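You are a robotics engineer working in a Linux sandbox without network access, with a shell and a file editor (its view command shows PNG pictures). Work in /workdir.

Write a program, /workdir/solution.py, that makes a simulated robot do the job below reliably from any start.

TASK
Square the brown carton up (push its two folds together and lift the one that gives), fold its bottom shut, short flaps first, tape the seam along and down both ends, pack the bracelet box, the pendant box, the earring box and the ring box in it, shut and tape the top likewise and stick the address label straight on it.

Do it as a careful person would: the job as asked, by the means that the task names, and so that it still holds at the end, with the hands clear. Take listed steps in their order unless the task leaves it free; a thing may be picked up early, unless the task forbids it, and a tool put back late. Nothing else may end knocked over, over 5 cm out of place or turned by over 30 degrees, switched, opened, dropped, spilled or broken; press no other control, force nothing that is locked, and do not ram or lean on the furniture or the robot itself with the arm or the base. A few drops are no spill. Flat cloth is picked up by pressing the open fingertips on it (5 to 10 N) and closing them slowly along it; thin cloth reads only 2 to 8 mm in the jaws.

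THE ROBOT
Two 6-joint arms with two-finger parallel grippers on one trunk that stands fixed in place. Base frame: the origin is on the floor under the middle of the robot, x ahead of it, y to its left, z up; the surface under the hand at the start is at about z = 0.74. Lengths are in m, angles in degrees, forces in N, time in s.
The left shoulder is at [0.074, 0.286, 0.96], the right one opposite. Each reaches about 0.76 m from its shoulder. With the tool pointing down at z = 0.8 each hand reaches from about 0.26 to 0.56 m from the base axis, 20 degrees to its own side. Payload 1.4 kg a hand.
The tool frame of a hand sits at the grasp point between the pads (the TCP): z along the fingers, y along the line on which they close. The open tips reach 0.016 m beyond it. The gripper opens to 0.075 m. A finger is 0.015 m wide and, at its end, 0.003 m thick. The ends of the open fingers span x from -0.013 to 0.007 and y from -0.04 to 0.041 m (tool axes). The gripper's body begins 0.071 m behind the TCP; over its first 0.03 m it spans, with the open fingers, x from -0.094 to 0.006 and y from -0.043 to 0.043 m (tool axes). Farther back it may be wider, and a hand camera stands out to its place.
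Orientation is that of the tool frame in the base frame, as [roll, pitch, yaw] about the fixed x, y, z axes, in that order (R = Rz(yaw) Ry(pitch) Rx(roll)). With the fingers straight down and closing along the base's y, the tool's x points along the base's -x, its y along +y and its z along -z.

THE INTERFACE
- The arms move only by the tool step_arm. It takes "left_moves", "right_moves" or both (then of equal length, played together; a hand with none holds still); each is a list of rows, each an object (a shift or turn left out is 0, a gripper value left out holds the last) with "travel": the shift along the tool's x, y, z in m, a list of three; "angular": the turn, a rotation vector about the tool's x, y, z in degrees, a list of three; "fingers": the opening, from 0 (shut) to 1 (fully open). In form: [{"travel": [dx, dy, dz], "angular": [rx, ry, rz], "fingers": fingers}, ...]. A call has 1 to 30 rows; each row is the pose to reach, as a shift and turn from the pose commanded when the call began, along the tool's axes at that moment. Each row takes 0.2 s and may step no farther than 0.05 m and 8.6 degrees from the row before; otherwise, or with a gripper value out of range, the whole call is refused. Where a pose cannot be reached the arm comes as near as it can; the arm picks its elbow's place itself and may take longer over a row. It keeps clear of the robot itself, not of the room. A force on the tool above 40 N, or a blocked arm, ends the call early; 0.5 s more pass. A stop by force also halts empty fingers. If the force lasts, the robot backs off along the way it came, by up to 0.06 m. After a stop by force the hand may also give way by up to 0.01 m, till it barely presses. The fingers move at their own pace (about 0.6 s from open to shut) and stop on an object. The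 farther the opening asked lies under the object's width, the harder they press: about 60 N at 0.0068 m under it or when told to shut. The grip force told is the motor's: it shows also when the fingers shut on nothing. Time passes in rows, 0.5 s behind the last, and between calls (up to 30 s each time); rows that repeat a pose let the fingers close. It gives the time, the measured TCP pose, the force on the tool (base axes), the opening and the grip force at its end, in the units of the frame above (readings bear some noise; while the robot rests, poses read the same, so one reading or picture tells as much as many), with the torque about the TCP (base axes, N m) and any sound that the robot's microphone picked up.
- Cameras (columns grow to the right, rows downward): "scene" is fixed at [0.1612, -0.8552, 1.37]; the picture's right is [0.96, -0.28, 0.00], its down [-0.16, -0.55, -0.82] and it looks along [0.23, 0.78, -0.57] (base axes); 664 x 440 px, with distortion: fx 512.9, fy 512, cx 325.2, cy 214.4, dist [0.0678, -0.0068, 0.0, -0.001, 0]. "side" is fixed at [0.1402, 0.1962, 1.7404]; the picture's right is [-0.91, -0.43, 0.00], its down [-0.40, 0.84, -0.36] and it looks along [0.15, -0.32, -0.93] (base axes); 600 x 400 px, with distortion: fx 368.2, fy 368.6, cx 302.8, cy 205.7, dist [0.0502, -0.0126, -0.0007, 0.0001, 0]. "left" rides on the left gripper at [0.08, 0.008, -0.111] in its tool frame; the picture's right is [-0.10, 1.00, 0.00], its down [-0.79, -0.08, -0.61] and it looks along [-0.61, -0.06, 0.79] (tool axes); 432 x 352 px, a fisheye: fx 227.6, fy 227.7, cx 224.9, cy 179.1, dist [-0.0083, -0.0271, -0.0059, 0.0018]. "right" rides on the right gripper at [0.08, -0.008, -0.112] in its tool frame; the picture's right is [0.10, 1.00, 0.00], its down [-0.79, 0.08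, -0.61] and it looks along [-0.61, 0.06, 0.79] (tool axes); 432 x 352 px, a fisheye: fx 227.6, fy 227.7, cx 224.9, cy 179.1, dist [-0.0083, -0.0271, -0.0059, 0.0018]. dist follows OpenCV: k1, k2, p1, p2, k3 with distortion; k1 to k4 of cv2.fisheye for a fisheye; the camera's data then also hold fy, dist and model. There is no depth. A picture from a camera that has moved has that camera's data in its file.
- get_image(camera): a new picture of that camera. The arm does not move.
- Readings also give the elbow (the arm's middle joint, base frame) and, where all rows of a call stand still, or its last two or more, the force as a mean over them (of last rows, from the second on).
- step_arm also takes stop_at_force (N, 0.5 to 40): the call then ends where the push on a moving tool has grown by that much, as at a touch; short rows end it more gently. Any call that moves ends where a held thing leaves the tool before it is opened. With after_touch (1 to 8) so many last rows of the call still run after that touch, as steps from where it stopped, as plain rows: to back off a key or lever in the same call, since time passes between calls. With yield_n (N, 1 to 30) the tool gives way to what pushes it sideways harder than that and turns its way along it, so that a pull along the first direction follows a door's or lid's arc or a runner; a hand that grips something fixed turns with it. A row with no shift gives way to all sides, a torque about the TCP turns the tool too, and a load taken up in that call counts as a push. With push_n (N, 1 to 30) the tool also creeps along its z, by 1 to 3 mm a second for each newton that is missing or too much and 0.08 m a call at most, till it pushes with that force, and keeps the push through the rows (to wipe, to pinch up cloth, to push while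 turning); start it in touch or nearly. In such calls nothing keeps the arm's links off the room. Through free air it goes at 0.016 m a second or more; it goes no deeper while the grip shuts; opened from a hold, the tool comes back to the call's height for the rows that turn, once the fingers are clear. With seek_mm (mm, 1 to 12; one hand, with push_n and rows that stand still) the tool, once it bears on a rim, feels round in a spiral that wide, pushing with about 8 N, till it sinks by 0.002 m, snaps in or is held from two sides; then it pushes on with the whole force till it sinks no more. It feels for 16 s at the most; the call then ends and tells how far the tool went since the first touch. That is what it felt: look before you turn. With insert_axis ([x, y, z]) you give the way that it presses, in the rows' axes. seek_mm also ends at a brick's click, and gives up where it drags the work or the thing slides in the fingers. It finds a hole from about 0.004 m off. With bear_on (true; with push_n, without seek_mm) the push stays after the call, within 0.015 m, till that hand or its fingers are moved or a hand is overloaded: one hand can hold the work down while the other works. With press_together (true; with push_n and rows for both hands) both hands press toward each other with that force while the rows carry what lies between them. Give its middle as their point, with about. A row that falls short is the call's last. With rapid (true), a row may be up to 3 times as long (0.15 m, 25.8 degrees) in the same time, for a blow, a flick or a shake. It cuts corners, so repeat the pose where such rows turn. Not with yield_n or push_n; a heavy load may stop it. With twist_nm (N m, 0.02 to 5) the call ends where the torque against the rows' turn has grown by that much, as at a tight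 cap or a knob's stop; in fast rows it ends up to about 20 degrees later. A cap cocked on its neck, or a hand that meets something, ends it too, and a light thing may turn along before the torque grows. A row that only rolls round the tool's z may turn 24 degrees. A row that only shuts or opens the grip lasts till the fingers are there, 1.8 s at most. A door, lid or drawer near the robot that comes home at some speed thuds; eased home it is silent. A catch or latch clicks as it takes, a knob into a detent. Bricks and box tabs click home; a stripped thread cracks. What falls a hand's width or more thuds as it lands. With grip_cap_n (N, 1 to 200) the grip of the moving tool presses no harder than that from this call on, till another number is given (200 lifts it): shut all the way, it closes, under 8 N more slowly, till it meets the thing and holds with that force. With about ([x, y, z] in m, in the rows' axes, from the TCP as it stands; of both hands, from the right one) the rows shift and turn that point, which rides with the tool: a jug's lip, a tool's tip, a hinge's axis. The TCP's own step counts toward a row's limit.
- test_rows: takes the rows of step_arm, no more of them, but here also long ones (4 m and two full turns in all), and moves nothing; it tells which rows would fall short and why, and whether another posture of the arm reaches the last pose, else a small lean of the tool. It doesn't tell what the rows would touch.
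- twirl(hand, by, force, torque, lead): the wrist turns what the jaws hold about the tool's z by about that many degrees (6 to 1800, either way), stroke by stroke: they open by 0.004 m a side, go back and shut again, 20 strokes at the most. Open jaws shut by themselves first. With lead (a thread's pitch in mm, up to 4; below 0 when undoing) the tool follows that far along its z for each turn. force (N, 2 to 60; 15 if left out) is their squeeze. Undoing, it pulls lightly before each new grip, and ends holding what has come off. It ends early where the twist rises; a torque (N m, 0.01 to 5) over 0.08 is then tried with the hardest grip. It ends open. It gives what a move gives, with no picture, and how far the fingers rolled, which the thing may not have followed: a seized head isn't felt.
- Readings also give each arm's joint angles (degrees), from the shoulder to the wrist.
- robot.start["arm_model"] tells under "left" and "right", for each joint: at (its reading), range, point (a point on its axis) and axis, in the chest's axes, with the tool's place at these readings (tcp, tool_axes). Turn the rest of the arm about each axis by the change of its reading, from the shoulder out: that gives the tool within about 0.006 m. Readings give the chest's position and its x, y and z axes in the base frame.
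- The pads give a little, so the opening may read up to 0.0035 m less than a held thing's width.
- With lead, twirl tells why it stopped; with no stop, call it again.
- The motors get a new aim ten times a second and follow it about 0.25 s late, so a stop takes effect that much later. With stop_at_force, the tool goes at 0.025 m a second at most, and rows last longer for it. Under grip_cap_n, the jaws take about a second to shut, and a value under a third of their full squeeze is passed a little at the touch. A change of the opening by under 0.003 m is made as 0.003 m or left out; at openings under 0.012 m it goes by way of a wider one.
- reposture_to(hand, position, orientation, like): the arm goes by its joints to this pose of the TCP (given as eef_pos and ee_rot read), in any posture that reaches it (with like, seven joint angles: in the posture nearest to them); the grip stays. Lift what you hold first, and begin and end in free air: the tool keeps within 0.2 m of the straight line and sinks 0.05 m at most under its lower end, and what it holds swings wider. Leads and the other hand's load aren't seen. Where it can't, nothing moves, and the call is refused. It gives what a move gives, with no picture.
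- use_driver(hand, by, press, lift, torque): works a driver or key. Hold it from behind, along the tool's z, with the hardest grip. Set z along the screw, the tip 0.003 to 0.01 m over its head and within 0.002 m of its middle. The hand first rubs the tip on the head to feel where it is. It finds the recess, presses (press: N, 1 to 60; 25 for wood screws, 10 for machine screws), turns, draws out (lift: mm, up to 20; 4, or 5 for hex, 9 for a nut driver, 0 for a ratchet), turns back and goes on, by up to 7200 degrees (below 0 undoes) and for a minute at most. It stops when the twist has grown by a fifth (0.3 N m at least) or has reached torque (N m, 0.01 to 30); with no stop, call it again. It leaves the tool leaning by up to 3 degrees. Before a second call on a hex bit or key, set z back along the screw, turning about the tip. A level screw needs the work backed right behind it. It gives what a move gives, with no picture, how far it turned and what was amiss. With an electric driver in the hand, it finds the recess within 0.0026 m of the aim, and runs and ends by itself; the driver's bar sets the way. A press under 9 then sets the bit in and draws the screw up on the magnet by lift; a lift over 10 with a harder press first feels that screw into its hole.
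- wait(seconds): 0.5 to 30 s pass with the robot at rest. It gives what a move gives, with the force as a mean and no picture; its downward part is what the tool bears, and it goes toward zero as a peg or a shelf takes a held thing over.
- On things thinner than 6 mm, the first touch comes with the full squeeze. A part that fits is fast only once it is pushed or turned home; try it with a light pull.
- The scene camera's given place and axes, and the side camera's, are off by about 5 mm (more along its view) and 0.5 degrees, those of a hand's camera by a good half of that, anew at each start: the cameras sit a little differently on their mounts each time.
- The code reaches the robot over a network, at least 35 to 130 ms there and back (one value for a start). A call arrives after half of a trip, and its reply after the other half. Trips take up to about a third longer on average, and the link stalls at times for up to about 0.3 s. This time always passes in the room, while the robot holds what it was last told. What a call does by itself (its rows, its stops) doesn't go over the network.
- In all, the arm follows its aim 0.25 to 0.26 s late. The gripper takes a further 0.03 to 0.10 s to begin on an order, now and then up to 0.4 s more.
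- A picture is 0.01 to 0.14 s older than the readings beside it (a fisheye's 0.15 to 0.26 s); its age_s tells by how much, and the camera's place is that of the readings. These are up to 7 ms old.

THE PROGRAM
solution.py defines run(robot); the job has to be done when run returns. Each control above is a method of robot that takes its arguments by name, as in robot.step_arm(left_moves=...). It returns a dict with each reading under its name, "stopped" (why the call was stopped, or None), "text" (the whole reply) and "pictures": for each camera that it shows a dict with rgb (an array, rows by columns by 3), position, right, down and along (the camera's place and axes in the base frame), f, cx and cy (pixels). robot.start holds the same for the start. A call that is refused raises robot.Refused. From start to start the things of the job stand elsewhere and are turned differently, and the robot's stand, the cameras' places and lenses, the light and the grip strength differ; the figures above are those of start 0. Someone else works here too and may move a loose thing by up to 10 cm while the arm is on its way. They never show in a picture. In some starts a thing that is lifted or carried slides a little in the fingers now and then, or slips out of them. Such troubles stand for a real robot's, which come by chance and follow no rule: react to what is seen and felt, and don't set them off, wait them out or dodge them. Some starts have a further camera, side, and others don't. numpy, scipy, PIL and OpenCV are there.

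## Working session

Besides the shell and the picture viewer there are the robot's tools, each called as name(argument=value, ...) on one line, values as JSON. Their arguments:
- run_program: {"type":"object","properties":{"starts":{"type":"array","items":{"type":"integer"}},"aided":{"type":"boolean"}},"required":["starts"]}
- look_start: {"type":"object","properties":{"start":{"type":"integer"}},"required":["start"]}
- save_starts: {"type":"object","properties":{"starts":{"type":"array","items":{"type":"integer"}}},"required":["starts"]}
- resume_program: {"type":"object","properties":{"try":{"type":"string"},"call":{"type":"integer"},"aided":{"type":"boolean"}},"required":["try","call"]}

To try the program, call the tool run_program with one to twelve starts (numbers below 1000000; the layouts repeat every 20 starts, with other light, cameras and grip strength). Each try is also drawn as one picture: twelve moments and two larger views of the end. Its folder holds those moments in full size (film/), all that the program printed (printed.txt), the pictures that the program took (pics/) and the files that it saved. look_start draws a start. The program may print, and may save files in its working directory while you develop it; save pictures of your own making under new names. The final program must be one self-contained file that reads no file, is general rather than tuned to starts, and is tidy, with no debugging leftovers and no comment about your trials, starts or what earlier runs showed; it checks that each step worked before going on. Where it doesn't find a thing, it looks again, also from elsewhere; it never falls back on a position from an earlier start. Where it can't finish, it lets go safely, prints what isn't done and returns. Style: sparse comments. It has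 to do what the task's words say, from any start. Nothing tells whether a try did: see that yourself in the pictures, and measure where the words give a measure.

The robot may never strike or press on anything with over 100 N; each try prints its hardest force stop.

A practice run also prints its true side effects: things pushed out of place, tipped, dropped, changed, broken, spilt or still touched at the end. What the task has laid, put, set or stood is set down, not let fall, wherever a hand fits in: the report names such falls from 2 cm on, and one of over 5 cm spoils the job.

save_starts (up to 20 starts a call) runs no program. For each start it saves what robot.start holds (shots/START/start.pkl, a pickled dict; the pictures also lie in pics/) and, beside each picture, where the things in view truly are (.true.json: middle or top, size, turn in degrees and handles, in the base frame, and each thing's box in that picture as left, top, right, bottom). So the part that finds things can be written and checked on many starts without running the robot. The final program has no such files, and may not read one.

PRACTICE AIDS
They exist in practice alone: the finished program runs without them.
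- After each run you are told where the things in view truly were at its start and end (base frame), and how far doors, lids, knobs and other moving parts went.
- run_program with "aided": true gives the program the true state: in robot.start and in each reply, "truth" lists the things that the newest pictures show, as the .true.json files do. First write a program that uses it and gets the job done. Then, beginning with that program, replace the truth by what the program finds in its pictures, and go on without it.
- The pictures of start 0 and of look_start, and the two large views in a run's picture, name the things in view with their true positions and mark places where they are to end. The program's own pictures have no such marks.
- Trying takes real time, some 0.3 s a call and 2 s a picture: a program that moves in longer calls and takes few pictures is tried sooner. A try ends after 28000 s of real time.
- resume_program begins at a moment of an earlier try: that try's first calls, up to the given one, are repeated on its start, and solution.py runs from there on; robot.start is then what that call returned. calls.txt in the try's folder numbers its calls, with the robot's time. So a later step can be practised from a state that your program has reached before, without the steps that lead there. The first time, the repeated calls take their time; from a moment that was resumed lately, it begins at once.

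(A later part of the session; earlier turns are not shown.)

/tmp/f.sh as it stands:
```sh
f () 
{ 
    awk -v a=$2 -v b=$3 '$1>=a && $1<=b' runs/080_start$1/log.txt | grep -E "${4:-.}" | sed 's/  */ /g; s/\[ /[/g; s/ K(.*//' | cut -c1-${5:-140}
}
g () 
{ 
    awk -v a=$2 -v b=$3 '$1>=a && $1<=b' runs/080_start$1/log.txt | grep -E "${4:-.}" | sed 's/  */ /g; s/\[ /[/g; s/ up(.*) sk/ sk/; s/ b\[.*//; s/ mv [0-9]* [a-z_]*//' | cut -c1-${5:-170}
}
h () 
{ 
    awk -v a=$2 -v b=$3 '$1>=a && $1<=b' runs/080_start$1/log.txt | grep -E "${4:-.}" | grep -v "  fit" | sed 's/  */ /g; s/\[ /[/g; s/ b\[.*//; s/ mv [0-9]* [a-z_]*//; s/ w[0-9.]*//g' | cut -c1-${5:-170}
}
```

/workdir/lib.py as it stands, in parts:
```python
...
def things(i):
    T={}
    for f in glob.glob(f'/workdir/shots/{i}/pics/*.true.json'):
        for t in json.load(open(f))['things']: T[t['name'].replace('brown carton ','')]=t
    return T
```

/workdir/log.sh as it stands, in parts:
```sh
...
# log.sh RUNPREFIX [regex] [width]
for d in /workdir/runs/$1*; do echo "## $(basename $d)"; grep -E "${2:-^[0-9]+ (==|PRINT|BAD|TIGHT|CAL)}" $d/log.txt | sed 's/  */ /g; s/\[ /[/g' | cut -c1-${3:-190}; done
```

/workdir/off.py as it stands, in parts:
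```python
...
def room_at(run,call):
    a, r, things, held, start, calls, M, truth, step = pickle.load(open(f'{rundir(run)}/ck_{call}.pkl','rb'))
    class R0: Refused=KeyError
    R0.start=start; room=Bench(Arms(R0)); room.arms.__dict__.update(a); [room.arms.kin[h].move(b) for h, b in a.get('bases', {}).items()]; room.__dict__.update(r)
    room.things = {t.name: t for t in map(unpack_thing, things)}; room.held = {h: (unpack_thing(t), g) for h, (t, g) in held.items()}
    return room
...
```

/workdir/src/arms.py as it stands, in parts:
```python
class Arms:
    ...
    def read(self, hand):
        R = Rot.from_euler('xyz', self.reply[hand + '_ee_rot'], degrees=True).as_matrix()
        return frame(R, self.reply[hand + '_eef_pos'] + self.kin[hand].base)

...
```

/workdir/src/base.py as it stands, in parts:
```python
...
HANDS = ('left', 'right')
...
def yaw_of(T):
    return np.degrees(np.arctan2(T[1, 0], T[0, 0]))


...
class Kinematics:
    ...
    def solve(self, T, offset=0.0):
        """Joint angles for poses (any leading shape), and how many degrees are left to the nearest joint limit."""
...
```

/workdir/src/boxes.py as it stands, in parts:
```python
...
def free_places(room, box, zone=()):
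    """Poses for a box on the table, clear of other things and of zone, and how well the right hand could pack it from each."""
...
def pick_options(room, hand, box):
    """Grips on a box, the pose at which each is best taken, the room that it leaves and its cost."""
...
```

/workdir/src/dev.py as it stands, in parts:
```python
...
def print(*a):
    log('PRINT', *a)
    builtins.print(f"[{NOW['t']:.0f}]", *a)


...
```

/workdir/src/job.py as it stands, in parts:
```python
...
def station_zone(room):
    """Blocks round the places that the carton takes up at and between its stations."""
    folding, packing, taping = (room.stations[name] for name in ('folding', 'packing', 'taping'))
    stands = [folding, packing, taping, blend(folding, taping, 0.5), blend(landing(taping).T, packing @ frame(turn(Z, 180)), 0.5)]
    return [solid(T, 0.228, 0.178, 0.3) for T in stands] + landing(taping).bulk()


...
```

```bash
cd /workdir; source /tmp/f.sh; echo 29; f 29 85 196 "see|take|PRINT|TEXT|TIGHT|back_off" 150; echo 38; f 38 80 135 "see|take|PRINT|TEXT|TIGHT" 150
```

```text
29
91 see move_gun tape Gu(389,-448) 24 s0.86 c0.83 d1.8 ERR(-2,6) 0.2 z0.769 tilt0
94 see square cart Ly(382,-49) -99 [3] s0.94 c0.90 d2.4
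94 see make_room cart Ly(382,-49) -99 [2] s0.94 c0.90 d2.4
94 TIGHT move the bracelet box 0
106 mv 66 take r(532,-140,95) lag(-2,3,1) 0.3d F[-11,-2,0] w74.8
107 mv 67 take r(539,-144,98) lag(5,-2,5) 0.8d F[-9,-1,0] w74.8
108 mv 68 take r(531,-146,91) lag(-3,-3,-3) 0.8d F[0,-1,4] w74.8
109 mv 69 take r(536,-143,94) lag(2,-0,1) 0.5d F[-11,-4,1] w74.8
109 see take brac Bo(539,-115) -98 s0.95 c0.79 d1.3 ERR(-1,-3) 0.2 z0.753 tilt0
111 mv 72 take r(536,-123,54) lag(-2,0,-2) 0.6d F[0,-1,3] w74.8
112 mv 73 take r(538,-122,26) lag(-0,1,0) 0.2d F[-1,1,3] w74.8
116 mv 74 take r(537,-122,24) lag(-1,1,-2) 0.4d F[-2,0,3] w0.0
116 PRINT square: the bracelet box was missed
117 mv 75 back_off l(259,338,262) lag(1,0,1) 0.8d F[3,3,3] w75.1
118 mv 76 back_off l(258,337,259) lag(-0,0,-2) 0.6d F[1,-1,2] w75.1
119 mv 77 back_off l(257,337,264) lag(-1,-1,2) 0.4d F[0,-1,-5] w75.1
121 mv 79 back_off r(537,-124,23) lag(-1,-0,-3) 0.3d F[7,2,-2] w0.0
122 mv 80 back_off r(536,-124,23) lag(-2,-1,-3) 0.7d F[4,1,-1] w20.0
124 mv 81 back_off r(534,-141,103) lag(-1,2,-7) 0.9d F[0,1,-5] w20.0
130 see square cart Ly(381,-48) -99 [2] s0.94 c0.90 d2.4
130 see make_room cart Ly(381,-48) -99 [2] s0.94 c0.90 d2.4
130 see clear brac Bo(542,-206) -96 s0.94 c0.88 d3.5 ERR(0,5) 0.6 z0.753 tilt0
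130 TIGHT move the bracelet box -3
142 mv 87 take l(524,-178,96) lag(-2,-5,5) 1.3d F[-10,11,0] w75.1
142 mv 88 take l(530,-170,95) lag(4,3,3) 0.7d F[6,-7,0] w75.1
144 mv 89 take l(525,-171,92) lag(-2,1,0) 0.6d F[2,-2,2] w75.1
144 see take brac Bo(547,-206) -96 s0.88 c0.86 d1.2 ERR(-4,4) 0.6 z0.753 tilt0
144 TIGHT move the bracelet box -6
144 TIGHT move the bracelet box -1000
144 PRINT square: there is no room to move the bracelet box
146 mv 92 back_off l(525,-172,92) lag(-2,1,0) 0.6d F[-1,2,1] w75.1
146 mv 93 back_off l(525,-172,92) lag(-2,1,0) 0.6d F[0,1,2] w75.1
147 mv 94 back_off l(525,-171,92) lag(-1,1,-1) 0.6d F[1,-1,2] w75.1
149 mv 96 back_off r(185,-523,311) lag(-2,-2,-3) 1.0d F[-2,3,-5] w20.0
150 mv 97 back_off r(185,-520,317) lag(-2,1,3) 0.6d F[-3,0,-3] w40.0
152 mv 98 back_off r(187,-523,343) lag(-0,-3,-2) 0.7d F[-1,3,-6] w40.0
158 see square cart Ly(381,-47) -99 [2] s0.97 c0.92 d2.4
158 see make_room cart Ly(381,-47) -99 [2] s0.97 c0.92 d2.4
158 TIGHT move the bracelet box -3
170 mv 105 take l(525,-174,96) lag(-2,-4,4) 1.5d F[-11,12,1] w75.1
171 mv 106 take l(532,-166,94) lag(4,4,3) 0.6d F[-2,1,-1] w75.1
172 mv 107 take l(527,-170,94) lag(-1,-0,3) 0.8d F[6,-6,0] w75.1
172 see take brac Bo(544,-204) -96 s0.94 c0.86 d1.2 ERR(-2,2) 0.6 z0.753 tilt0
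174 mv 110 take l(531,-167,38) lag(-7,8,-17) 3.4d F[-8,6,2] w75.1
175 mv 111 take l(543,-177,58) lag(4,-2,3) 1.4d F[6,-5,-2] w75.1
176 mv 112 take l(540,-174,57) lag(1,1,2) 0.6d F[6,-6,-1] w75.1
177 mv 113 take l(541,-175,37) lag(2,-1,12) 0.8d F[-4,3,7] w74.8
181 mv 114 take l(547,-179,40) lag(8,-5,14) 2.6d F[-2,2,3] w0.0
181 PRINT square: the bracelet box was missed
182 mv 115 back_off l(539,-175,30) lag(0,0,5) 0.4d F[-5,5,3] w0.0
183 mv 116 back_off l(535,-170,16) lag(-4,4,-9) 2.0d F[-7,8,3] w20.0
186 mv 117 back_off l(512,-155,84) lag(-6,10,-24) 3.2d F[-1,1,-5] w20.0
188 mv 119 back_off r(187,-523,312) lag(0,-2,-3) 0.4d F[2,4,-4] w40.0
188 mv 120 back_off r(186,-519,318) lag(-1,1,3) 1.1d F[3,0,-2] w59.9
190 mv 121 back_off r(187,-523,344) lag(0,-3,-1) 0.8d F[2,3,-4] w59.9
196 PRINT STOPPED in square the carton up - the bracelet box was missed
38
82 see move_gun tape Gu(426,-464) 30 s0.85 c0.82 d1.8 ERR(-3,4) 0.1 z0.769 tilt0
86 see square cart Ly(374,-55) -107 [1] s0.98 c0.88 d2.2
86 see make_room cart Ly(374,-55) -107 [1] s0.98 c0.88 d2.2
86 TIGHT move the bracelet box 0
98 mv 67 take l(527,-147,95) lag(-4,-5,3) 0.5d F[-11,12,0] w75.1
99 mv 68 take l(538,-139,98) lag(7,3,6) 1.0d F[-9,8,1] w75.1
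100 mv 69 take l(531,-143,95) lag(1,-1,3) 0.8d F[-6,9,0] w75.1
101 mv 70 take l(529,-139,85) lag(-2,4,-7) 1.3d F[1,0,3] w75.1
101 see take brac Bo(560,-136) 53 s0.95 c0.85 d1.1 ERR(1,3) 0.2 z0.753 tilt0
103 mv 73 take l(537,-150,54) lag(-1,-0,-1) 0.2d F[-6,10,1] w75.1
104 mv 74 take l(535,-151,37) lag(-3,-1,11) 0.6d F[1,-1,8] w75.1
106 mv 75 take l(546,-156,36) lag(7,-6,11) 3.4d F[-1,0,4] w21.1
106 PRINT square: the bracelet box was missed
121 see square cart Ly(373,-54) -107 [1] s0.97 c0.87 d2.1 ERR(1,4) -0.1
121 see make_room cart Ly(373,-54) -107 [1] s0.97 c0.87 d2.1 ERR(1,4) -0.1
121 TIGHT move the bracelet box -0
132 mv 89 take r(543,-176,89) lag(-2,2,-1) 0.5d F[0,0,3] w74.8
132 see take brac Bo(581,-140) 49 s0.92 c0.77 d1.3 ERR(-4,-0) -0.4 z0.753 tilt0
133 mv 92 take r(558,-170,56) lag(0,-3,2) 0.1d F[-9,-2,2] w74.8
134 mv 93 take r(559,-168,56) lag(2,-1,2) 0.3d F[-11,-3,2] w74.8
```

```bash
cd /workdir; source /tmp/f.sh; echo 27; f 27 120 215 "see|take|PRINT|TEXT|TIGHT" 150; echo 23; f 23 855 900 "see|take|PRINT|TEXT|TIGHT" 150; ls runs/080_start29 runs/080_start29/pics | head -30; cat off.py | head -60
```

```text
27
122 see relay brac Bo(407,163) 30 s0.63 c0.86 d2.2 ERR(3,5) -0.6 z0.753 tilt0
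122 TIGHT move the earring box -2
122 TIGHT move the earring box 0
122 TIGHT move the earring box 0
129 mv 90 take r(362,-409,426) lag(-2,2,3) 0.7d F[4,-1,5] w74.8
134 mv 91 take l(405,45,93) lag(-1,-5,-1) 0.8d F[-4,6,2] w75.0
135 mv 92 take l(409,53,94) lag(3,2,-0) 0.9d F[5,-7,-2] w75.0
136 mv 93 take l(406,53,92) lag(-1,2,-2) 0.3d F[5,-6,-2] w75.0
137 mv 94 take l(405,52,94) lag(-1,1,-1) 0.4d F[-1,1,-5] w75.0
137 see take earr Bo(425,38) -82 s0.87 c0.57 d1.2 ERR(-2,6) -0.3 z0.754 tilt0
138 mv 97 take l(416,43,67) lag(0,1,9) 1.6d F[-5,7,6] w75.0
140 mv 98 take l(418,41,67) lag(3,-0,10) 1.9d F[-7,7,7] w75.0
140 mv 99 take l(419,42,66) lag(4,-0,9) 1.7d F[-10,6,8] w75.0
142 mv 100 take l(419,42,66) lag(4,-0,9) 1.7d F[-5,-2,14] w75.0
143 mv 101 take l(425,40,62) lag(10,-2,35) 4.7d F[-9,2,23] w74.8
146 mv 102 take l(450,41,79) lag(35,-1,52) 12.5d F[-5,2,20] w12.0
146 PRINT square: the earring box was missed
160 see square cart Ly(340,-138) -98 [3] s0.97 c0.92 d2.8 ERR(1,3) 0.6
160 see make_room cart Ly(340,-138) -98 [3] s0.97 c0.92 d2.8 ERR(1,3) 0.6
160 TIGHT move the earring box -4
160 TIGHT move the earring box -2
160 TIGHT move the earring box -2
173 mv 116 take r(415,35,96) lag(-3,1,-1) 1.3d F[1,0,3] w74.8
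173 see take earr Bo(432,43) -83 s0.90 c0.73 d1.1 ERR(-4,1) -0.2 z0.754 tilt0
175 mv 119 take r(434,48,82) lag(8,9,24) 3.5d F[-6,-4,4] w74.8
176 mv 120 take r(437,49,83) lag(11,10,24) 4.5d F[-4,-2,13] w74.8
177 mv 121 take r(436,50,82) lag(10,11,23) 4.3d F[-6,-7,17] w74.8
178 mv 122 take r(435,50,80) lag(9,11,22) 4.1d F[-9,-9,22] w74.8
179 TEXT 123 stopped in row 4 (right hand): the force on the tool passed its limit at 40 N (the readings are from after the stop); the commanded pose 
179 mv 123 take r(446,58,82) lag(0,0,0) 0.0d F[1,0,0] w74.8
179 PRINT square: stopped in row 4 (right hand): the force on the tool passed its limit at 40 N (the readings are from after the stop); the commanded 
195 see square cart Ly(343,-139) -98 [3] s0.97 c0.93 d2.8 ERR(-2,5) 0.5
195 see make_room cart Ly(343,-139) -98 [3] s0.97 c0.93 d2.8 ERR(-2,5) 0.5
195 TIGHT move the earring box -4
195 TIGHT move the earring box -2
195 TIGHT move the earring box -2
209 mv 138 take r(417,33,96) lag(-3,1,-1) 1.6d F[1,1,2] w74.8
210 mv 139 take r(422,29,96) lag(2,-3,-0) 0.4d F[2,2,2] w74.8
211 mv 140 take r(420,36,99) lag(-1,3,2) 0.9d F[-6,-5,0] w74.8
212 mv 141 take r(421,33,98) lag(1,1,2) 0.3d F[-7,-5,2] w74.8
212 see take earr Bo(433,45) -83 s0.89 c0.76 d1.2 ERR(-5,-1) -0.6 z0.754 tilt0
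213 TEXT 144 stopped in row 3 (right hand): the force on the tool passed its limit at 40 N (the readings are from after the stop); the commanded pose 
213 mv 144 take r(423,32,85) lag(0,0,0) 0.0d F[-1,0,0] w74.8
213 PRINT square: stopped in row 3 (right hand): the force on the tool passed its limit at 40 N (the readings are from after the stop); the commanded 
23
863 see pack ring Bo(260,10) -89 s0.95 c0.73 d3.6 ERR(3,1) 0.1 z0.759 tilt0
868 mv 559 take r(252,8,106) lag(-1,-2,-3) 0.8d F[2,0,3] w75.0
869 mv 560 take r(255,15,110) lag(2,5,0) 0.9d F[0,0,-3] w75.0
870 mv 561 take r(251,5,108) lag(-2,-5,-1) 1.0d F[3,6,-2] w75.0
871 mv 562 take r(254,15,113) lag(1,5,4) 0.9d F[-4,-7,1] w75.0
871 see take ring Bo(260,14) -87 s0.77 c0.83 d1.2 ERR(3,-2) -1.4 z0.759 tilt0
872 mv 565 take r(258,15,72) lag(1,1,2) 0.6d F[-1,1,2] w75.0
874 mv 566 take r(259,15,42) lag(2,1,2) 0.6d F[-2,1,3] w75.0
876 mv 567 take r(259,16,44) lag(2,3,4) 0.6d F[-1,-4,2] w26.1
876 PRINT pack: the ring box was missed
889 see pack ring Bo(244,-38) 180 s0.94 c0.92 d3.1 ERR(-2,2) 0.4 z0.759 tilt0
896 mv 581 take r(244,-18,108) lag(-0,1,1) 0.6d F[-4,-10,0] w75.0
896 see take ring Bo(239,-37) -179 s0.82 c0.83 d1.2 ERR(3,1) -1.0 z0.759 tilt0
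898 mv 584 take r(240,-26,70) lag(1,-0,1) 0.3d F[0,1,3] w75.0
899 mv 585 take r(240,-26,40) lag(1,-0,1) 0.3d F[1,1,3] w75.0
runs/080_start29:
calls.txt
ck_0.pkl
ck_125.pkl
ck_40.pkl
ck_61.pkl
film
film.png
fits.pkl
log.txt
pics
printed.txt
sightings.pkl
solution.py

runs/080_start29/pics:
000_left.json
000_left.png
000_right.json
000_right.png
000_scene.json
000_scene.png
000_side.json
000_side.png
001_scene.json
001_scene.png
002_left.json
002_left.png
003_right.json
003_right.png
import pickle, sys, time, os, glob, json
os.environ['OMP_NUM_THREADS']=os.environ['OPENBLAS_NUM_THREADS']='1'
import faulthandler; faulthandler.dump_traceback_later(560, exit=True)
for _p in open('/workdir/PARTS').read().split(): exec(compile(open(f'/workdir/src/{_p}.py').read(),f'/workdir/src/{_p}.py','exec'))
np.set_printoptions(precision=3,suppress=True,linewidth=200)
from PIL import Image
def rundir(r): return glob.glob(f'/workdir/runs/{r}*')[0]
def unpack_thing(p):
    t = object.__new__(globals()[p[0]]); t.__dict__.update(p[1]); return t
def room_at(run,call):
    a, r, things, held, start, calls, M, truth, step = pickle.load(open(f'{rundir(run)}/ck_{call}.pkl','rb'))
    class R0: Refused=KeyError
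    R0.start=start; room=Bench(Arms(R0)); room.arms.__dict__.update(a); [room.arms.kin[h].move(b) for h, b in a.get('bases', {}).items()]; room.__dict__.update(r)
    room.things = {t.name: t for t in map(unpack_thing, things)}; room.held = {h: (unpack_thing(t), g) for h, (t, g) in held.items()}
    return room
def cks(run): return sorted(int(f.split('ck_')[1][:-4]) for f in glob.glob(rundir(run)+'/ck_*.pkl'))
def fits(run):
    f=open(rundir(run)+'/fits.pkl','rb'); out=[]
    for _ in range(100000):
        try: t,w,g,views,others,pivot,found,err,truth,M=pickle.load(f)
        except EOFError: break
        out.append(dict(t=t,w=w,guess=unpack_thing(g),views=views,others=others,pivot=pivot,found=unpack_thing(found),err=err,truth=truth,M=M))
    return out
@lru_cache
def picmap(run):
    calls=[int(l.split()[0]) for l in open(rundir(run)+'/calls.txt') if l.strip().endswith('get_image')]
    files=sorted((f for f in glob.glob(rundir(run)+'/pics/*.png') if not os.path.basename(f).startswith('000_')),key=lambda f:int(os.path.basename(f).split('_')[0]))
    return dict(zip(calls[::-1],files[::-1]))
def view_of(run,d,room=None):
    v=object.__new__(View); v.__dict__.update(d); v.tints={}
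    v.rgb=np.array(Image.open(picmap(run)[d['call']]).convert('RGB'))
    assert d['name'] in picmap(run)[d['call']]
    return room.develop(v) if room else v
def overlay(v,things,cols=((0,255,0),(255,0,255),(0,255,255))):
    im=v.rgb.copy()
    for t,c in zip(things,cols):
        pts,dirs,sol=Outline(t).placed(t)
        for p in v.project(pts): cv2.circle(im,(int(round(p[0])),int(round(p[1]))),0,c,-1)
    return im
def tile(ims,cols=3,h=352,name='a'):
    ims=[cv2.resize(i,(int(i.shape[1]*h/i.shape[0]),h),interpolation=cv2.INTER_AREA) for i in ims]; rows=[np.hstack(ims[k:k+cols]) for k in range(0,len(ims),cols)]
    W=max(r.shape[1] for r in rows); Image.fromarray(np.vstack([np.pad(r,((0,0),(0,W-r.shape[1]),(0,0))) for r in rows])).save(f'/workdir/v/{name}.png')
```

```bash
cd /workdir; cat src/squaring.py; cat > /tmp/a1.py <<'E'
exec(open('/workdir/off.py').read())
room=room_at('080_start29',125)
for n,t in room.things.items(): print(n,t.T[:3,3],round(yaw_of(t.T)), getattr(t,'size',''))
box=room.things['bracelet box']
for hand in HANDS:
    grips,picks,gaps,cost=pick_options(room,hand,box)
    o=np.argsort(cost-gaps)[:8]
    print(hand,gaps[o],cost[o])
    for i in o[:3]: print('  ',picks[i][:3,2],picks[i][:3,0], room.arms.solve(hand,picks[i]))
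z=station_zone(room)
p,e=free_places(room,box,z); print(len(p),(e>0.008).sum()); print(np.unique(p[:,:2,3].round(3),axis=0))
E
python3 /tmp/a1.py
```

```text
STEEP, LEANING = (tool((0, 0, 0), (0.3, b, -1), (-1, 0.15, 0)) for b in (0.42, 0.8))
NAIL = max(block((-0.005, 0.007), (-0.0025, 0.0025), (0.016,)), key=lambda p: at(STEEP, p) @ (0, 1, -0.5))
SWEPT = skin([at(P, cuboid(size)) for skew in (2, 138) for P, size in plates(skew)])


def pin(F, a, b, z, T=STEEP):
    """The left hand's pose that puts the leading corner of its shut fingers at a place on the lying carton F."""
    return F @ shifted(T, vec(a, b, z) - at(T, NAIL))


def lever(F, a, z, b=-0.095, ahead=0.1):
    return fingertip(F, (a, b, z), (-0.5, ahead, -1), -Y)


def arc(F, angle, *where):
    """The right hand's pose that holds the right wall up at an angle."""
    r, out = np.interp(angle, (40, 90), (0.126, 0.115)), np.interp(angle, (40, 90), (0, 0.005))
    c, s = np.cos(np.radians(angle)), np.sin(np.radians(angle))
    return lever(F, 0.1 + r * c + out * s, 0.003 + r * s - out * c, *where)


def squaring_room(room, F):
    """Room for both hands, and for the carton, if it is squared at F."""
    fixed = room.solids('carton', *BOXES)
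    left = [pin(F, 0, -0.15, 0.01), pin(F, 0, -0.135, 0), pin(F, 0, -0.135, 0.022, LEANING), pin(F, 0, -0.11, 0.004, LEANING),
            pin(F, -0.04, -0.135, 0.03, LEANING), pin(F, -0.04, -0.15, 0.1, LEANING)]
    right = [lever(F, 0.255, 0.06), lever(F, 0.25, 0.002), arc(F, 50), arc(F, 115), arc(F, 40, -0.02, 0.2), arc(F, 140, -0.02, 0.2)]
    swept = gap_to(at(F, SWEPT), fixed).min() - 0.005
    gap = min(room.ease('left', np.array(left), 0, fixed).min(), room.ease('right', np.array(right), 0, fixed).min(),
              max(swept, swept / 4), room.inside(at(F, [(0, -0.135, 0)]))[0] + 0.01)
    return gap if gap < -0.008 else min(gap, lifting_plan(room, Lying(F, 90), room.stations['packing'], fixed)[0])


def drag_way(start, goal):
    """Poses of the flat carton on its way; it turns with the fingers only while it slides, so it may have to be swayed."""
    metres, degrees = apart(start, goal)
    sways = int(np.ceil(max(0.01 * (degrees - 2) - metres, 0) / 0.07))
    return [shifted(blend(start, goal, s), -0.035 * X * (i % 2) * (sways > 0)) for i, s in enumerate(np.linspace(0, 1, max(2 * sways, 2) + 1))]


def drag(room, goal, force=10.0):
    """Slides the flat carton to goal under the open fingertips of one hand."""

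    def plan(carton):
        turns = [turn(Z, bearing) @ turn(Y, lean) for bearing in range(0, 360, 15) for lean in (-24, -12, 0, 12, 24)]
        grips = np.array([fingertip(np.eye(4), (a, 0, 0.009), R @ -Z, R @ -X) for a in (0.04, 0.07, 0.1) for R in turns])
        poses = np.array([carton.T, *drag_way(carton.T, goal), goal]) @ grips[:, None]
        poses[:, (0, -1), 2, 3] += 0.05
        return easiest(room, poses, 0.012 - np.abs(grips[:, 0, 3] - 0.07) / 20, 'drag the carton', 0.075)

    arms = room.arms
    carton, paths = room.approach('carton', plan, 0.075)
    (hand, path), = paths.items()
    arms.go(**{hand: shifted(path[1], 0.015 * Z)}, speed=0.06, hold=1)
    arms.settle(hand)
    arms.go(**{hand: path[1]}, speed=0.04, hold=1)
    arms.press(**{hand: force})
    for A, B in zip(path[1:], path[2:-1]):
        arms.go(**{hand: B}, speed=0.04, hold=1, push={hand: force * (0.4 * unit(B[:3, 3] - A[:3, 3]) - Z)})
    room.things['carton'] = carton.moved(goal)
    arms.press(**{hand: 0})
    arms.go(**{hand: path[-1]}, speed=0.08, hold=1)


def make_room(room):
    """Moves boxes, and if need be the flat carton, so that it can be squared and then stood at the stations."""
    for enough in (0.003, 0.001, -0.001, -0.003, -0.005):
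        carton = room.see('carton')
        F, goal = carton.T, None
        if squaring_room(room, F) < enough:
            goals = np.array([on_table(*g) for g in block((0.435, 0.45, 0.465, 0.48), np.arange(-0.28, 0, 0.015), range(-110, -74, 5))])
            goals = goals[gap_to(carried(goals, skin(carton.extent())), room.solids('carton', *BOXES)).min(-1) > 0.012]
            gaps = vec(*[squaring_room(room, T) for T in goals])
            boxes = np.array([at(room.things[name].T, room.things[name].extent()[0]) for name in BOXES])
            cost = [np.hypot(*apart(F, T) / vec(40, 5000)) + 0.003 * (gap_to(boxes, carton.moved(T).bulk()).min(1) < 0.006).sum() for T in goals]
            if gaps.max(initial=-1) > squaring_room(room, F) + 0.003:
                goal = choose(goals, np.minimum(gaps, 0.012), 'square the carton', cost)
        there = F if goal is None else goal
        require(squaring_room(room, there) > -0.007, 'there is no room to square the carton')
        swept = [solid(there @ P, *size) for P, size in plates(140)]
        swept += [s for T in (drag_way(F, goal)[1:] if goal is not None else ()) for s in carton.moved(T).bulk()]
        hands = [solid(there @ frame(p=(0.04, -0.13, 0)), 0.2, 0.05, 0.06), solid(there @ frame(p=(0.27, -0.08, 0)), 0.08, 0.14, 0.06)]
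        clear(room, swept + hands + station_zone(room))
        if goal is None:
            return
        drag(room, goal)
    raise Failed('the carton does not come to where it can be squared')


def prise_open(room, lower, force):
    """Pins the lower layer by the ledge that its flap shows, pushes the right fold in and lifts it."""
    arms = room.arms
    carton, _ = room.approach('carton', lambda c: dict(left=[pin(c.T, 0, -0.135, 0.06)], right=[lever(c.T, 0.255, 0.06)]), 0.0)
    F = carton.T
    nail = lambda: at(inv(F) @ arms.pose('left'), NAIL)
    arms.go(left=pin(F, 0, -0.135, 0.03), right=lever(F, 0.255, 0.03), speed=0.08, hold=1)
    arms.go(left=pin(F, 0, -0.135, -0.002), right=lever(F, 0.25, 0.002), speed=0.03, hold=1)
    table = nail()[2] - 0.002 - lower
    for s in (-0.035, -0.012, 0.008):
        arms.go(left=pin(F, 0, -0.1175 + 0.9 * s, table + 0.007 - 0.3 * s), speed=0.025, hold=1)
        if s == -0.012:
            arms.correct('left')
    arms.go(left=pin(F, 0, -0.107, table), speed=0.02, hold=1)
    arms.go(left=pin(F, 0, nail()[1], table + 0.002), speed=0.02, hold=2, push=dict(left=-12 * Z))
    F = F @ frame(p=(0, nail()[1] + 0.116, 0))
    for T, share in ((lever(F, 0.228, 0.001), 1), (arc(F, 8), 1), (arc(F, 20), 1), (arc(F, 32), 0)):
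        arms.go(right=T, speed=0.025, hold=1, push=dict(right=-force * share * F[:3, 0]))
    room.things['carton'] = carton.moved(F, [30])
    opened = room.glimpse('carton', 'right') and room.things['carton'].settings[0] > 15
    if opened:
        arms.go(left=pin(F, 0, -0.116, table + 0.002, LEANING), spin=15, hold=1)
        arms.go(right=[arc(F, a) for a in range(35, 116, 5)], speed=0.08, hold=1)
        arms.wait(5)
    end = 35 if opened else 2
    arms.go(right=[arc(F, a) for a in np.linspace(115 if opened else 32, end, 12)], speed=0.08, hold=1)
    let_go(room, F)
    room.things['carton'] = carton.moved(F, [54 if opened else 2])


def let_go(room, F):
    arms = room.arms
    arms.press(left=0)
    left, right = (arms.told(hand) for hand in HANDS)
    arms.go(left=[shifted(left, F[:3, :3] @ d) for d in ((0, -0.02, 0.015), (0, -0.04, 0.1))],
            right=[shifted(right, F[:3, :3] @ d) for d in ((0.02, 0, 0), (0.04, 0, 0.06))], speed=0.08, hold=1)


def overfold(room):
    """Pins the lower flap and holds the walls far past square for a while, so that they spring back to square."""
    arms, first = room.arms, room.things['carton'].settings[0] - 15
    carton, _ = room.approach('carton', lambda c: dict(left=[pin(c.T, -0.04, -0.15, 0.1, LEANING)],
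                                                       right=[shifted(arc(c.T, first, -0.02, 0.2), 0.1 * Z)]), 0.0)
    F = carton.T
    arms.go(left=pin(F, -0.04, -0.135, 0.03, LEANING), speed=0.1, hold=1)
    arms.go(left=pin(F, -0.04, -0.108, 0.022, LEANING), right=arc(F, first, -0.02, 0.2), speed=0.08, hold=1)
    arms.go(left=pin(F, -0.04, -0.108, 0.007, LEANING), speed=0.03, hold=2, push=dict(left=-12 * Z))
    arms.go(right=[arc(F, a, -0.02, 0.2) for a in np.linspace(first, 140, 20)], speed=0.1, hold=1)
    arms.wait(15)
    arms.go(right=[arc(F, a, -0.02, 0.2) for a in range(135, 69, -5)], speed=0.08, hold=1)
    let_go(room, F)
    room.things['carton'] = carton.moved(F, [89])


def square(room):
    for lower, force in ((0, 4), (0, 6), (0.002, 4), (-0.002, 4), (0.001, 2), (-0.001, 7), (0.003, 5), (0, 4), (0, 0), (0, 0)):
        room.park()
        carton = room.see('carton', instead=[Lying(room.things['carton'].T, skew) for skew in (2, 30, 55, 85)])
        if carton.settings[0] > 82:
            return
        if carton.settings[0] > 25:
            overfold(room)
        else:
            make_room(room)
            prise_open(room, lower, force)
    raise Failed('the carton does not stay square')
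carton [ 0.381 -0.047  0.74 ] -99 
label [0.475 0.195 0.74 ] 2 
feeder [0.475 0.195 0.74 ] 2 
bracelet box [ 0.544 -0.204  0.74 ] -96 [0.12  0.042 0.026]
pendant box [0.326 0.291 0.74 ] -49 [0.08  0.056 0.03 ]
earring box [ 0.568 -0.005  0.74 ] -26 [0.066 0.052 0.028]
ring box [0.274 0.169 0.74 ] -73 [0.05  0.05  0.038]
tape gun [ 0.389 -0.448  0.74 ] 24 
left [-0.002 -0.006 -0.005 -0.004 -0.006 -0.007 -0.007 -0.009] [0.01  0.008 0.009 0.011 0.01  0.01  0.012 0.011]
   [ 0.514 -0.232 -0.826] [-0.202 -0.968  0.146] (array([ 43.311,  84.833,  25.378,  36.96 , 100.611, 120.9  ]), np.float64(-1.2760708215238414))
   [ 0.471 -0.396 -0.788] [-0.288 -0.914  0.287] (array([ 42.509,  86.349,  26.15 ,  29.534,  91.506, 119.703]), np.float64(-0.6762331526732113))
   [ 0.295 -0.536 -0.791] [-0.297 -0.838  0.457] (array([ 36.681,  87.236,  25.413,  32.219,  75.328, 118.52 ]), np.float64(-0.9437795938554872))
right [0.014 0.014 0.014 0.014 0.014 0.014 0.014 0.014] [0.    0.    0.001 0.001 0.001 0.002 0.002 0.002]
   [ 0.  0. -1.] [-0.11  -0.994  0.   ] (array([ 17.02 ,  66.113,  50.696,  63.191,  90.   , -66.672]), np.float64(17.064168139694434))
   [ 0.  0. -1.] [0.11  0.994 0.   ] (array([  7.303,  57.891,  66.864,  55.245,  90.   , 103.611]), np.float64(16.343279433490647))
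   [-0.019 -0.173 -0.985] [ 0.108  0.979 -0.174] (array([ 10.996,  60.811,  60.015,  62.177,  99.543, 107.556]), np.float64(12.3990003544865))
10 2
[[ 0.235 -0.375]
 [ 0.235  0.275]
 [ 0.36   0.15 ]
 [ 0.385  0.15 ]
 [ 0.385  0.175]
 [ 0.56  -0.25 ]
 [ 0.585 -0.275]
 [ 0.61   0.275]]
```

```bash
cd /workdir; for s in 22 23 25 31 32 34 36 38 39; do echo "--- $s"; grep -E " see (shut_long|slide)" runs/080_start$s/log.txt | sed 's/  */ /g; s/K(.*sk/sk/' | cut -c1-150; done; grep -n "FLAP\b.*=" src/base.py src/things.py | head -3
```

```text
--- 22
352 see slide cart St(397,-149) -91 [88, -3, 0, 0, 0] s0.96 c0.80 d1.8 ERR(-5,2) -0.1 sk88 b[-1,1,-1,0] t[1,-,-,0]
498 see slide cart St(404,-173) -41 [87, 38, 87, 35, 88] s0.91 c0.83 d1.7 ERR(-2,2) -0.7 sk87 b[38,88,36,88] t[1,-,-,0]
535 see shut_long_flaps cart St(402,-171) -42 [87, 38, 87, 35, 88] s0.92 c0.85 d1.5 ERR(-0,-0) -0.1 sk87 b[38,88,36,88] t[-,-,-,0]
933 see slide cart St(397,-145) -91 [92, -2, -3, 0, 2] s0.89 c0.78 d2.0 ERR(-3,0) 0.6 sk87 b[-,-,90,90] t[-0,0,-1,0]
1150 see slide cart St(400,-184) -42 [90, 38, 81, 36, 78] s0.78 c0.88 d1.7 ERR(2,4) -0.4 sk89 b[90,-,90,90] t[39,86,39,86]
1192 see shut_long_flaps cart St(402,-180) -42 [91, 38, 81, 38, 75] s0.88 c0.85 d1.7 ERR(-0,0) -0.2 sk89 b[90,-,90,90] t[39,86,39,86]
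--- 23
298 see slide cart St(402,-147) -90 [89, -1, 2, -1, -1] s0.94 c0.78 d2.0 ERR(-5,4) 0.2 sk88 b[-0,1,-1,0] t[-0,-,-,0]
399 see slide cart St(399,-160) -88 [91, -1, 88, -1, 88] s0.90 c0.80 d2.9 ERR(-6,6) -0.8 sk89 b[-1,86,-1,81] t[-0,-,-,-0]
457 see slide cart St(402,-168) -38 [88, 38, 89, 31, 88] s0.88 c0.85 d1.7 ERR(-1,-0) -0.4 sk87 b[38,88,32,88] t[-1,-,-,-0]
491 see shut_long_flaps cart St(403,-168) -39 [87, 38, 89, 30, 88] s0.90 c0.73 d2.4 ERR(-2,-0) 0.4 sk87 b[38,88,32,88] t[-,-,-,-0]
936 see slide cart St(397,-144) -90 [93, 0, -1, -1, 1] s0.97 c0.77 d2.1 ERR(-5,-2) 0.5 sk87 b[90,-,90,90] t[-0,0,0,-0]
1102 see slide cart St(401,-167) -41 [90, 36, 79, 36, 80] s0.83 c0.87 d1.7 ERR(-1,4) -0.5 sk90 b[90,-,90,90] t[38,86,39,86]
1138 see shut_long_flaps cart St(401,-163) -41 [89, 38, 76, 37, 78] s0.87 c0.76 d1.8 ERR(-2,-0) 0.3 sk90 b[-,90,90,-] t[38,86,39,86]
--- 25
245 see slide cart St(393,-149) -92 [90, 0, 1, -1, 1] s0.94 c0.85 d1.7 ERR(-4,-0) 0.7 sk89 b[0,1,-1,0] t[1,-,-,-0]
388 see slide cart St(431,-173) -40 [88, 37, 87, 31, 88] s0.93 c0.84 d1.5 ERR(-3,-0) -0.4 sk87 b[38,90,31,88] t[1,-,-,-0]
424 see shut_long_flaps cart St(427,-176) -40 [88, 38, 87, 29, 88] s0.77 c0.74 d1.9 ERR(0,3) -0.1 sk87 b[38,90,31,88] t[-,-,-,-0]
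--- 31
336 see slide cart St(392,-147) -92 [91, 1, 2, -1, 2] s0.95 c0.88 d1.7 ERR(-3,-1) 0.7 sk90 b[2,1,-1,0] t[0,-,-,0]
496 see slide cart St(402,-169) -40 [88, 38, 91, 32, 88] s0.92 c0.87 d1.7 ERR(-1,2) -0.3 sk88 b[38,93,32,87] t[1,-,-,-0]
533 see shut_long_flaps cart St(403,-168) -41 [89, 37, 91, 31, 88] s0.85 c0.84 d1.9 ERR(-2,2) 0.9 sk88 b[38,93,32,87] t[-,-,-,-0]
629 see shut_long_flaps cart St(388,-154) -39 [90, 89, 90, 90, 90] s0.79 c0.72 d2.2 ERR(0,5) 0.4 sk89 b[52,92,51,88] t[-,-,-,-0]
633 see shut_long_flaps cart St(387,-152) -39 [90, 87, 90, 89, 90] s0.84 c0.84 d1.7 ERR(1,3) -0.1 sk89 b[52,92,51,88] t[-,-,-,-0]
794 see shut_long_flaps cart St(390,-161) -34 [89, 86, 90, 91, 90] s0.88 c0.86 d1.8 ERR(-0,2) -0.1 sk89 b[90,93,90,90] t[-,-,-,-0]
1196 see slide cart St(395,-151) -91 [91, -1, 1, 2, -1] s0.96 c0.82 d2.0 ERR(-4,1) 0.6 sk89 b[-,-,90,90] t[0,0,-0,-0]
1360 see slide cart St(398,-174) -41 [91, 37, 80, 38, 79] s0.93 c0.85 d1.6 ERR(2,3) 0.3 sk90 b[90,-,90,90] t[38,86,38,86]
1395 see shut_long_flaps cart St(401,-173) -41 [90, 37, 80, 37, 76] s0.87 c0.82 d1.7 ERR(-0,2) 0.3 sk90 b[90,-,90,-] t[38,86,38,86]
--- 32
336 see slide cart St(396,-139) -91 [93, 3, 5, -1, 1] s0.94 c0.88 d1.6 ERR(0,-3) 0.6 sk92 b[0,1,-1,0] t[-0,-,-,0]
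477 see slide cart St(399,-168) -39 [88, 36, 88, 30, 88] s0.86 c0.81 d1.7 ERR(0,-2) -1.1 sk88 b[38,90,30,88] t[0,-,-,-0]
544 see shut_long_flaps cart St(399,-169) -41 [89, 38, 88, 30, 88] s0.85 c0.83 d1.8 ERR(0,-1) 0.9 sk88 b[38,90,30,88] t[-,-,-,-0]
943 see slide cart St(387,-148) -91 [93, 0, 1, 0, 0] s0.93 c0.77 d2.6 ERR(3,1) 0.9 sk88 b[-,-,90,90] t[-0,0,-1,-0]
1153 see slide cart St(401,-166) -41 [89, 37, 84, 37, 79] s0.94 c0.89 d1.8 ERR(-4,-0) 0.0 sk91 b[90,-,90,90] t[38,86,38,86]
1186 see shut_long_flaps cart St(396,-164) -42 [90, 37, 84, 40, 77] s0.95 c0.84 d1.6 ERR(1,-2) 0.4 sk91 b[-,-,90,90] t[38,86,38,86]
--- 34
403 see slide cart St(396,-153) -92 [90, -1, -2, -5, 3] s0.85 c0.81 d1.9 ERR(-5,6) 0.8 sk88 b[-1,1,-1,0] t[-0,-,-,0]
555 see slide cart St(406,-176) -41 [87, 37, 91, 37, 87] s0.90 c0.75 d1.7 ERR(-8,1) -0.5 sk87 b[38,90,38,88] t[0,-,-,0]
593 see shut_long_flaps cart St(403,-179) -42 [88, 38, 91, 37, 87] s0.75 c0.72 d2.6 ERR(-5,5) 0.3 sk87 b[38,90,38,88] t[-,-,-,0]
944 see slide cart St(401,-144) -89 [94, -3, -3, 0, 1] s0.94 c0.69 d2.5 ERR(-7,-4) 0.3 sk87 b[-,-,90,90] t[-0,0,-0,0]
1044 see slide cart St(401,-149) -91 [93, -1, 78, -2, 78] s0.93 c0.82 d1.5 ERR(-4,4) 0.4 sk87 b[90,-,90,90] t[-0,71,-1,76]
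--- 36
360 see slide cart St(385,-156) -91 [82, -1, 1, 0, 1] s0.94 c0.87 d1.6 ERR(-6,1) 0.6 sk81 b[-0,1,-1,0] t[1,-,-,0]
508 see slide cart St(396,-178) -41 [87, 39, 88, 31, 87] s0.92 c0.84 d1.5 ERR(-4,1) -0.2 sk87 b[39,91,31,88] t[1,-,-,0]
544 see shut_long_flaps cart St(394,-180) -41 [87, 38, 88, 29, 87] s0.90 c0.70 d2.2 ERR(-2,2) 0.0 sk87 b[39,91,31,88] t[-,-,-,0]
--- 38
342 see slide cart St(398,-144) -91 [87, 0, -3, -3, 1] s0.82 c0.84 d1.6 ERR(-6,1) -0.2 sk87 b[-0,-1,-1,-0] t[-0,-,-,0]
490 see slide cart St(398,-169) -41 [86, 35, 82, 35, 88] s0.87 c0.86 d1.5 ERR(-2,-1) -0.5 sk87 b[38,88,35,88] t[-,-,1,-0]
525 see shut_long_flaps cart St(404,-171) -41 [87, 37, 80, 32, 88] s0.79 c0.83 d1.8 ERR(-7,1) -0.3 sk87 b[38,88,35,88] t[-,-,-,-0]
--- 39
260 see slide cart St(396,-150) -91 [90, -2, -1, 0, 2] s0.92 c0.89 d1.6 ERR(-6,-1) 0.7 sk89 b[1,1,-1,0] t[1,-,-,-0]
410 see slide cart St(439,-171) -40 [87, 33, 88, 32, 88] s0.84 c0.75 d2.0 ERR(-5,-0) -0.4 sk87 b[38,90,32,88] t[1,-,-,-0]
450 see shut_long_flaps cart St(437,-176) -39 [85, 37, 86, 30, 89] s0.71 c0.70 d1.6 ERR(-4,4) -1.1 sk87 b[38,90,32,88] t[-,-,-,-0]
618 see shut_long_flaps cart St(443,-178) -34 [86, 88, 90, 90, 90] s0.75 c0.79 d1.4 ERR(-2,2) -0.2 sk87 b[90,90,90,90] t[-,-,-,-0]
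1150 see slide cart St(394,-145) -90 [94, -3, -1, -2, -1] s0.89 c0.71 d2.1 ERR(-5,-5) 0.3 sk87 b[-,-,90,90] t[-1,-0,-0,-0]
1308 see slide cart St(390,-150) -92 [93, 1, 78, 0, 76] s0.90 c0.81 d1.4 ERR(-2,-3) 0.8 sk87 b[-,-,90,90] t[-1,80,0,85]
1391 see slide cart St(426,-166) -42 [91, 35, 82, 38, 79] s0.89 c0.86 d1.5 ERR(1,1) -0.3 sk89 b[90,-,90,90] t[38,86,38,86]
1436 see shut_long_flaps cart St(425,-166) -42 [91, 37, 82, 37, 76] s0.89 c0.69 d2.0 ERR(1,1) -0.2 sk89 b[90,-,-,90] t[38,86,38,86]
1595 see shut_long_flaps cart St(426,-164) -42 [90, 88, 90, 89, 90] s0.83 c0.82 d1.9 ERR(-2,1) -0.5 sk89 b[-,-,90,90] t[90,90,90,90]
src/things.py:1:LONG, WIDE, FLAP, BOARD = 0.2, 0.14, 0.0715, 0.0035
```

```bash
cd /workdir; for s in 25 34; do echo "--- $s"; awk '/== bend 2/{c++} c==1' runs/080_start$s/log.txt | grep -E "mv [0-9]+ (bend|pinch)|==" | head -34 | sed 's/  */ /g; s/K(.*sk/sk/; s/ t\[.*//' | cut -c1-130; done
```

```text
--- 25
327 == bend 2 call 194 cpu 20 sk88 b[-1,90,-2,77]
332 mv 195 pinch_flap r(175,-516,320) lag(-2,1,3) 0.9d F[1,-3,5] w39.7 sk88 b[-1,90,-2,77]
335 mv 196 pinch_flap l(463,-63,272) lag(0,2,-3) 0.8d F[1,0,3] w29.4 sk88 b[-1,90,-2,77]
336 mv 197 pinch_flap l(465,-65,273) lag(1,1,-2) 0.6d F[9,-3,0] w29.4 sk88 b[-1,90,-2,77]
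337 mv 200 pinch_flap l(466,-68,224) lag(-2,-0,-1) 0.4d F[0,-1,3] w29.4 sk88 b[-1,90,-2,77]
338 mv 201 pinch_flap l(467,-69,226) lag(-1,-1,1) 0.6d F[-7,3,0] w2.6 sk87 b[-1,90,0,77]
340 mv 202 bend l(454,-68,223) lag(-0,0,-1) 1.2d F[8,-2,3] w2.6 sk87 b[-1,90,12,77]
342 mv 203 bend l(441,-67,218) lag(-1,1,-1) 1.3d F[7,-3,3] w2.6 sk87 b[-1,90,25,77]
344 mv 204 bend l(428,-66,212) lag(-3,2,1) 2.2d F[2,-1,4] w2.6 sk87 b[-1,90,37,82]
346 mv 205 bend l(421,-67,200) lag(-1,1,-2) 0.6d F[1,1,7] w2.6 sk87 b[-1,90,54,85]
347 mv 206 bend l(413,-67,188) lag(-2,2,-3) 0.6d F[3,0,8] w2.6 sk87 b[-1,90,67,87]
349 mv 207 bend l(409,-66,174) lag(-1,3,-3) 0.6d F[2,-1,6] w2.6 sk87 b[-1,90,80,89]
352 mv 208 bend l(431,-69,211) lag(3,-0,2) 1.3d F[-1,-1,-1] w2.6 sk87 b[-1,90,44,83]
353 mv 209 bend l(429,-69,208) lag(1,-1,-1) 0.3d F[0,0,-6] w29.4 sk87 b[-1,90,40,82]
354 mv 210 bend l(397,-41,265) lag(1,-2,7) 1.4d F[5,-4,-2] w29.4 sk87 b[-1,90,40,82]
354 == bend 0 call 210 cpu 20 sk87 b[-1,90,40,82]
357 mv 211 pinch_flap l(322,-70,275) lag(0,1,-0) 0.2d F[7,-3,-2] w29.4 sk87 b[-1,90,40,82]
358 mv 214 pinch_flap l(324,-59,220) lag(-4,0,-5) 1.8d F[0,-2,4] w29.4 sk87 b[-1,90,40,82]
359 mv 215 pinch_flap l(325,-60,224) lag(-2,0,-1) 0.9d F[-6,4,3] w2.6 sk87 b[-1,90,39,82]
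361 mv 216 bend l(338,-59,222) lag(-3,0,-1) 1.8d F[-7,2,7] w2.6 sk88 b[10,90,35,83]
363 mv 217 bend l(351,-60,219) lag(-3,-1,-0) 3.3d F[-6,2,5] w2.6 sk89 b[22,90,32,83]
365 mv 218 bend l(362,-60,212) lag(-3,-1,-1) 3.3d F[-5,1,7] w2.6 sk90 b[36,90,31,85]
366 mv 219 bend l(372,-60,203) lag(-3,-2,1) 3.8d F[-5,1,7] w2.6 sk91 b[49,90,31,86]
368 mv 220 bend l(379,-60,191) lag(-3,-2,0) 3.1d F[-6,0,7] w2.6 sk90 b[63,90,31,88]
370 mv 221 bend l(383,-59,177) lag(-3,-2,-1) 2.3d F[-5,1,7] w2.6 sk89 b[78,90,31,89]
372 mv 222 bend l(368,-57,209) lag(-1,2,-1) 0.6d F[6,-2,0] w2.6 sk87 b[43,90,31,88]
374 mv 223 bend l(371,-58,209) lag(2,0,-0) 0.7d F[0,2,-4] w29.4 sk87 b[38,90,31,88]
375 mv 224 bend l(395,-27,254) lag(0,0,1) 0.7d F[-3,0,-5] w29.4 sk87 b[38,90,31,88]
375 == slide call 224 cpu 21 sk87 b[38,90,31,88]
379 mv 225 pinch_flap l(402,-45,285) lag(0,-1,-0) 0.3d F[-13,2,-4] w29.4 sk87 b[38,90,31,88]
380 mv 228 pinch_flap l(362,-65,208) lag(-2,2,-5) 1.5d F[11,-3,0] w29.4 sk87 b[38,90,31,88]
382 mv 229 pinch_flap l(365,-67,210) lag(2,0,-3) 0.4d F[-3,0,0] w2.6 sk87 b[38,90,31,88]
388 == tape call 234 cpu 21 sk87 b[38,90,31,88]
522 == end call 323 cpu 23 sk90 b[-,-,-,85]
--- 34
489 == bend 2 call 294 cpu 26 sk90 b[-1,90,-2,84]
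492 mv 295 pinch_flap r(181,-516,320) lag(0,3,4) 1.0d F[-1,-2,4] w39.6 sk90 b[-1,90,-2,84]
495 mv 296 pinch_flap l(458,-61,268) lag(1,1,-7) 1.1d F[0,-1,4] w29.5 sk90 b[-1,90,-2,84]
496 mv 297 pinch_flap l(457,-61,275) lag(-0,0,-0) 0.4d F[8,-4,0] w29.5 sk90 b[-1,90,-2,84]
497 mv 300 pinch_flap l(463,-63,222) lag(-2,2,-3) 0.9d F[0,0,4] w29.5 sk90 b[-1,90,-2,84]
499 mv 301 pinch_flap l(466,-64,227) lag(1,0,2) 0.5d F[-9,4,0] w2.5 sk89 b[-1,90,-1,84]
501 mv 302 bend l(452,-64,222) lag(-0,1,-1) 1.3d F[6,-2,2] w2.5 sk88 b[-1,90,13,84]
502 mv 303 bend l(439,-64,218) lag(-0,2,-1) 1.5d F[5,-2,3] w2.5 sk88 b[-1,90,26,84]
504 mv 304 bend l(427,-64,211) lag(-1,3,-1) 1.4d F[5,-3,3] w2.5 sk89 b[-1,90,39,84]
506 mv 305 bend l(418,-66,200) lag(-0,1,-2) 0.4d F[0,1,8] w2.5 sk88 b[-1,90,54,86]
508 mv 306 bend l(410,-67,188) lag(-2,1,-3) 0.5d F[2,0,8] w2.5 sk88 b[-1,90,67,87]
510 mv 307 bend l(406,-66,175) lag(-2,2,-2) 0.6d F[3,0,8] w2.5 sk88 b[-1,90,80,89]
513 mv 308 bend l(429,-67,211) lag(3,0,1) 1.1d F[0,-2,0] w2.5 sk87 b[-1,90,44,88]
513 mv 309 bend l(425,-67,208) lag(-0,-0,-1) 0.3d F[5,-5,-4] w29.5 sk87 b[-1,90,40,88]
515 mv 310 bend l(394,-41,262) lag(1,-2,5) 0.9d F[4,-5,-3] w29.5 sk87 b[-1,90,40,88]
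515 == bend 0 call 310 cpu 27 sk87 b[-1,90,40,88]
518 mv 311 pinch_flap l(317,-72,274) lag(-1,1,-1) 0.2d F[5,-3,-1] w29.5 sk87 b[-1,90,40,88]
520 mv 316 pinch_flap l(328,-57,272) lag(1,2,-3) 0.5d F[-6,3,1] w29.5 sk87 b[-1,90,40,88]
521 mv 317 pinch_flap l(327,-58,278) lag(-1,-0,3) 0.7d F[0,1,-6] w29.5 sk87 b[-1,90,40,88]
522 mv 318 pinch_flap l(329,-59,272) lag(2,-1,-3) 0.6d F[-4,6,0] w29.5 sk87 b[-1,90,40,88]
523 mv 319 pinch_flap l(326,-58,279) lag(-1,0,4) 0.6d F[1,-2,-4] w29.5 sk87 b[-1,90,40,88]
524 mv 322 pinch_flap l(325,-61,217) lag(-2,1,-8) 2.4d F[1,1,4] w29.5 sk87 b[-1,90,40,88]
526 mv 323 pinch_flap l(325,-62,221) lag(-1,-0,-3) 0.8d F[-4,4,2] w2.5 sk87 b[-2,90,40,84]
528 mv 324 bend l(337,-63,221) lag(-3,-2,-3) 1.5d F[-7,3,6] w2.5 sk88 b[9,90,40,84]
529 mv 325 bend l(348,-62,217) lag(-5,-1,-3) 3.2d F[-6,1,5] w2.5 sk89 b[21,90,39,84]
531 mv 326 bend l(361,-62,210) lag(-4,-2,-2) 3.4d F[-5,2,6] w2.5 sk90 b[34,90,38,85]
533 mv 327 bend l(370,-60,201) lag(-4,-1,-2) 3.2d F[-6,1,7] w2.5 sk89 b[49,90,38,87]
535 mv 328 bend l(378,-60,189) lag(-4,-1,-2) 2.1d F[-6,0,8] w2.5 sk88 b[64,90,38,89]
537 mv 329 bend l(381,-61,177) lag(-5,-2,-0) 2.3d F[-5,-1,7] w2.5 sk88 b[77,90,38,89]
539 mv 330 bend l(368,-59,208) lag(-0,0,-1) 1.0d F[6,-3,-1] w2.5 sk87 b[43,90,38,89]
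541 mv 331 bend l(370,-59,207) lag(1,0,-2) 0.6d F[5,-2,-4] w29.5 sk87 b[38,90,38,89]
542 mv 332 bend l(396,-28,254) lag(2,0,1) 0.8d F[0,0,-6] w29.5 sk87 b[38,90,38,89]
542 == slide call 332 cpu 27 sk87 b[38,90,38,89]
546 mv 333 pinch_flap l(401,-44,284) lag(-0,1,-1) 0.3d F[-11,2,-3] w29.5 sk87 b[38,90,38,89]
```

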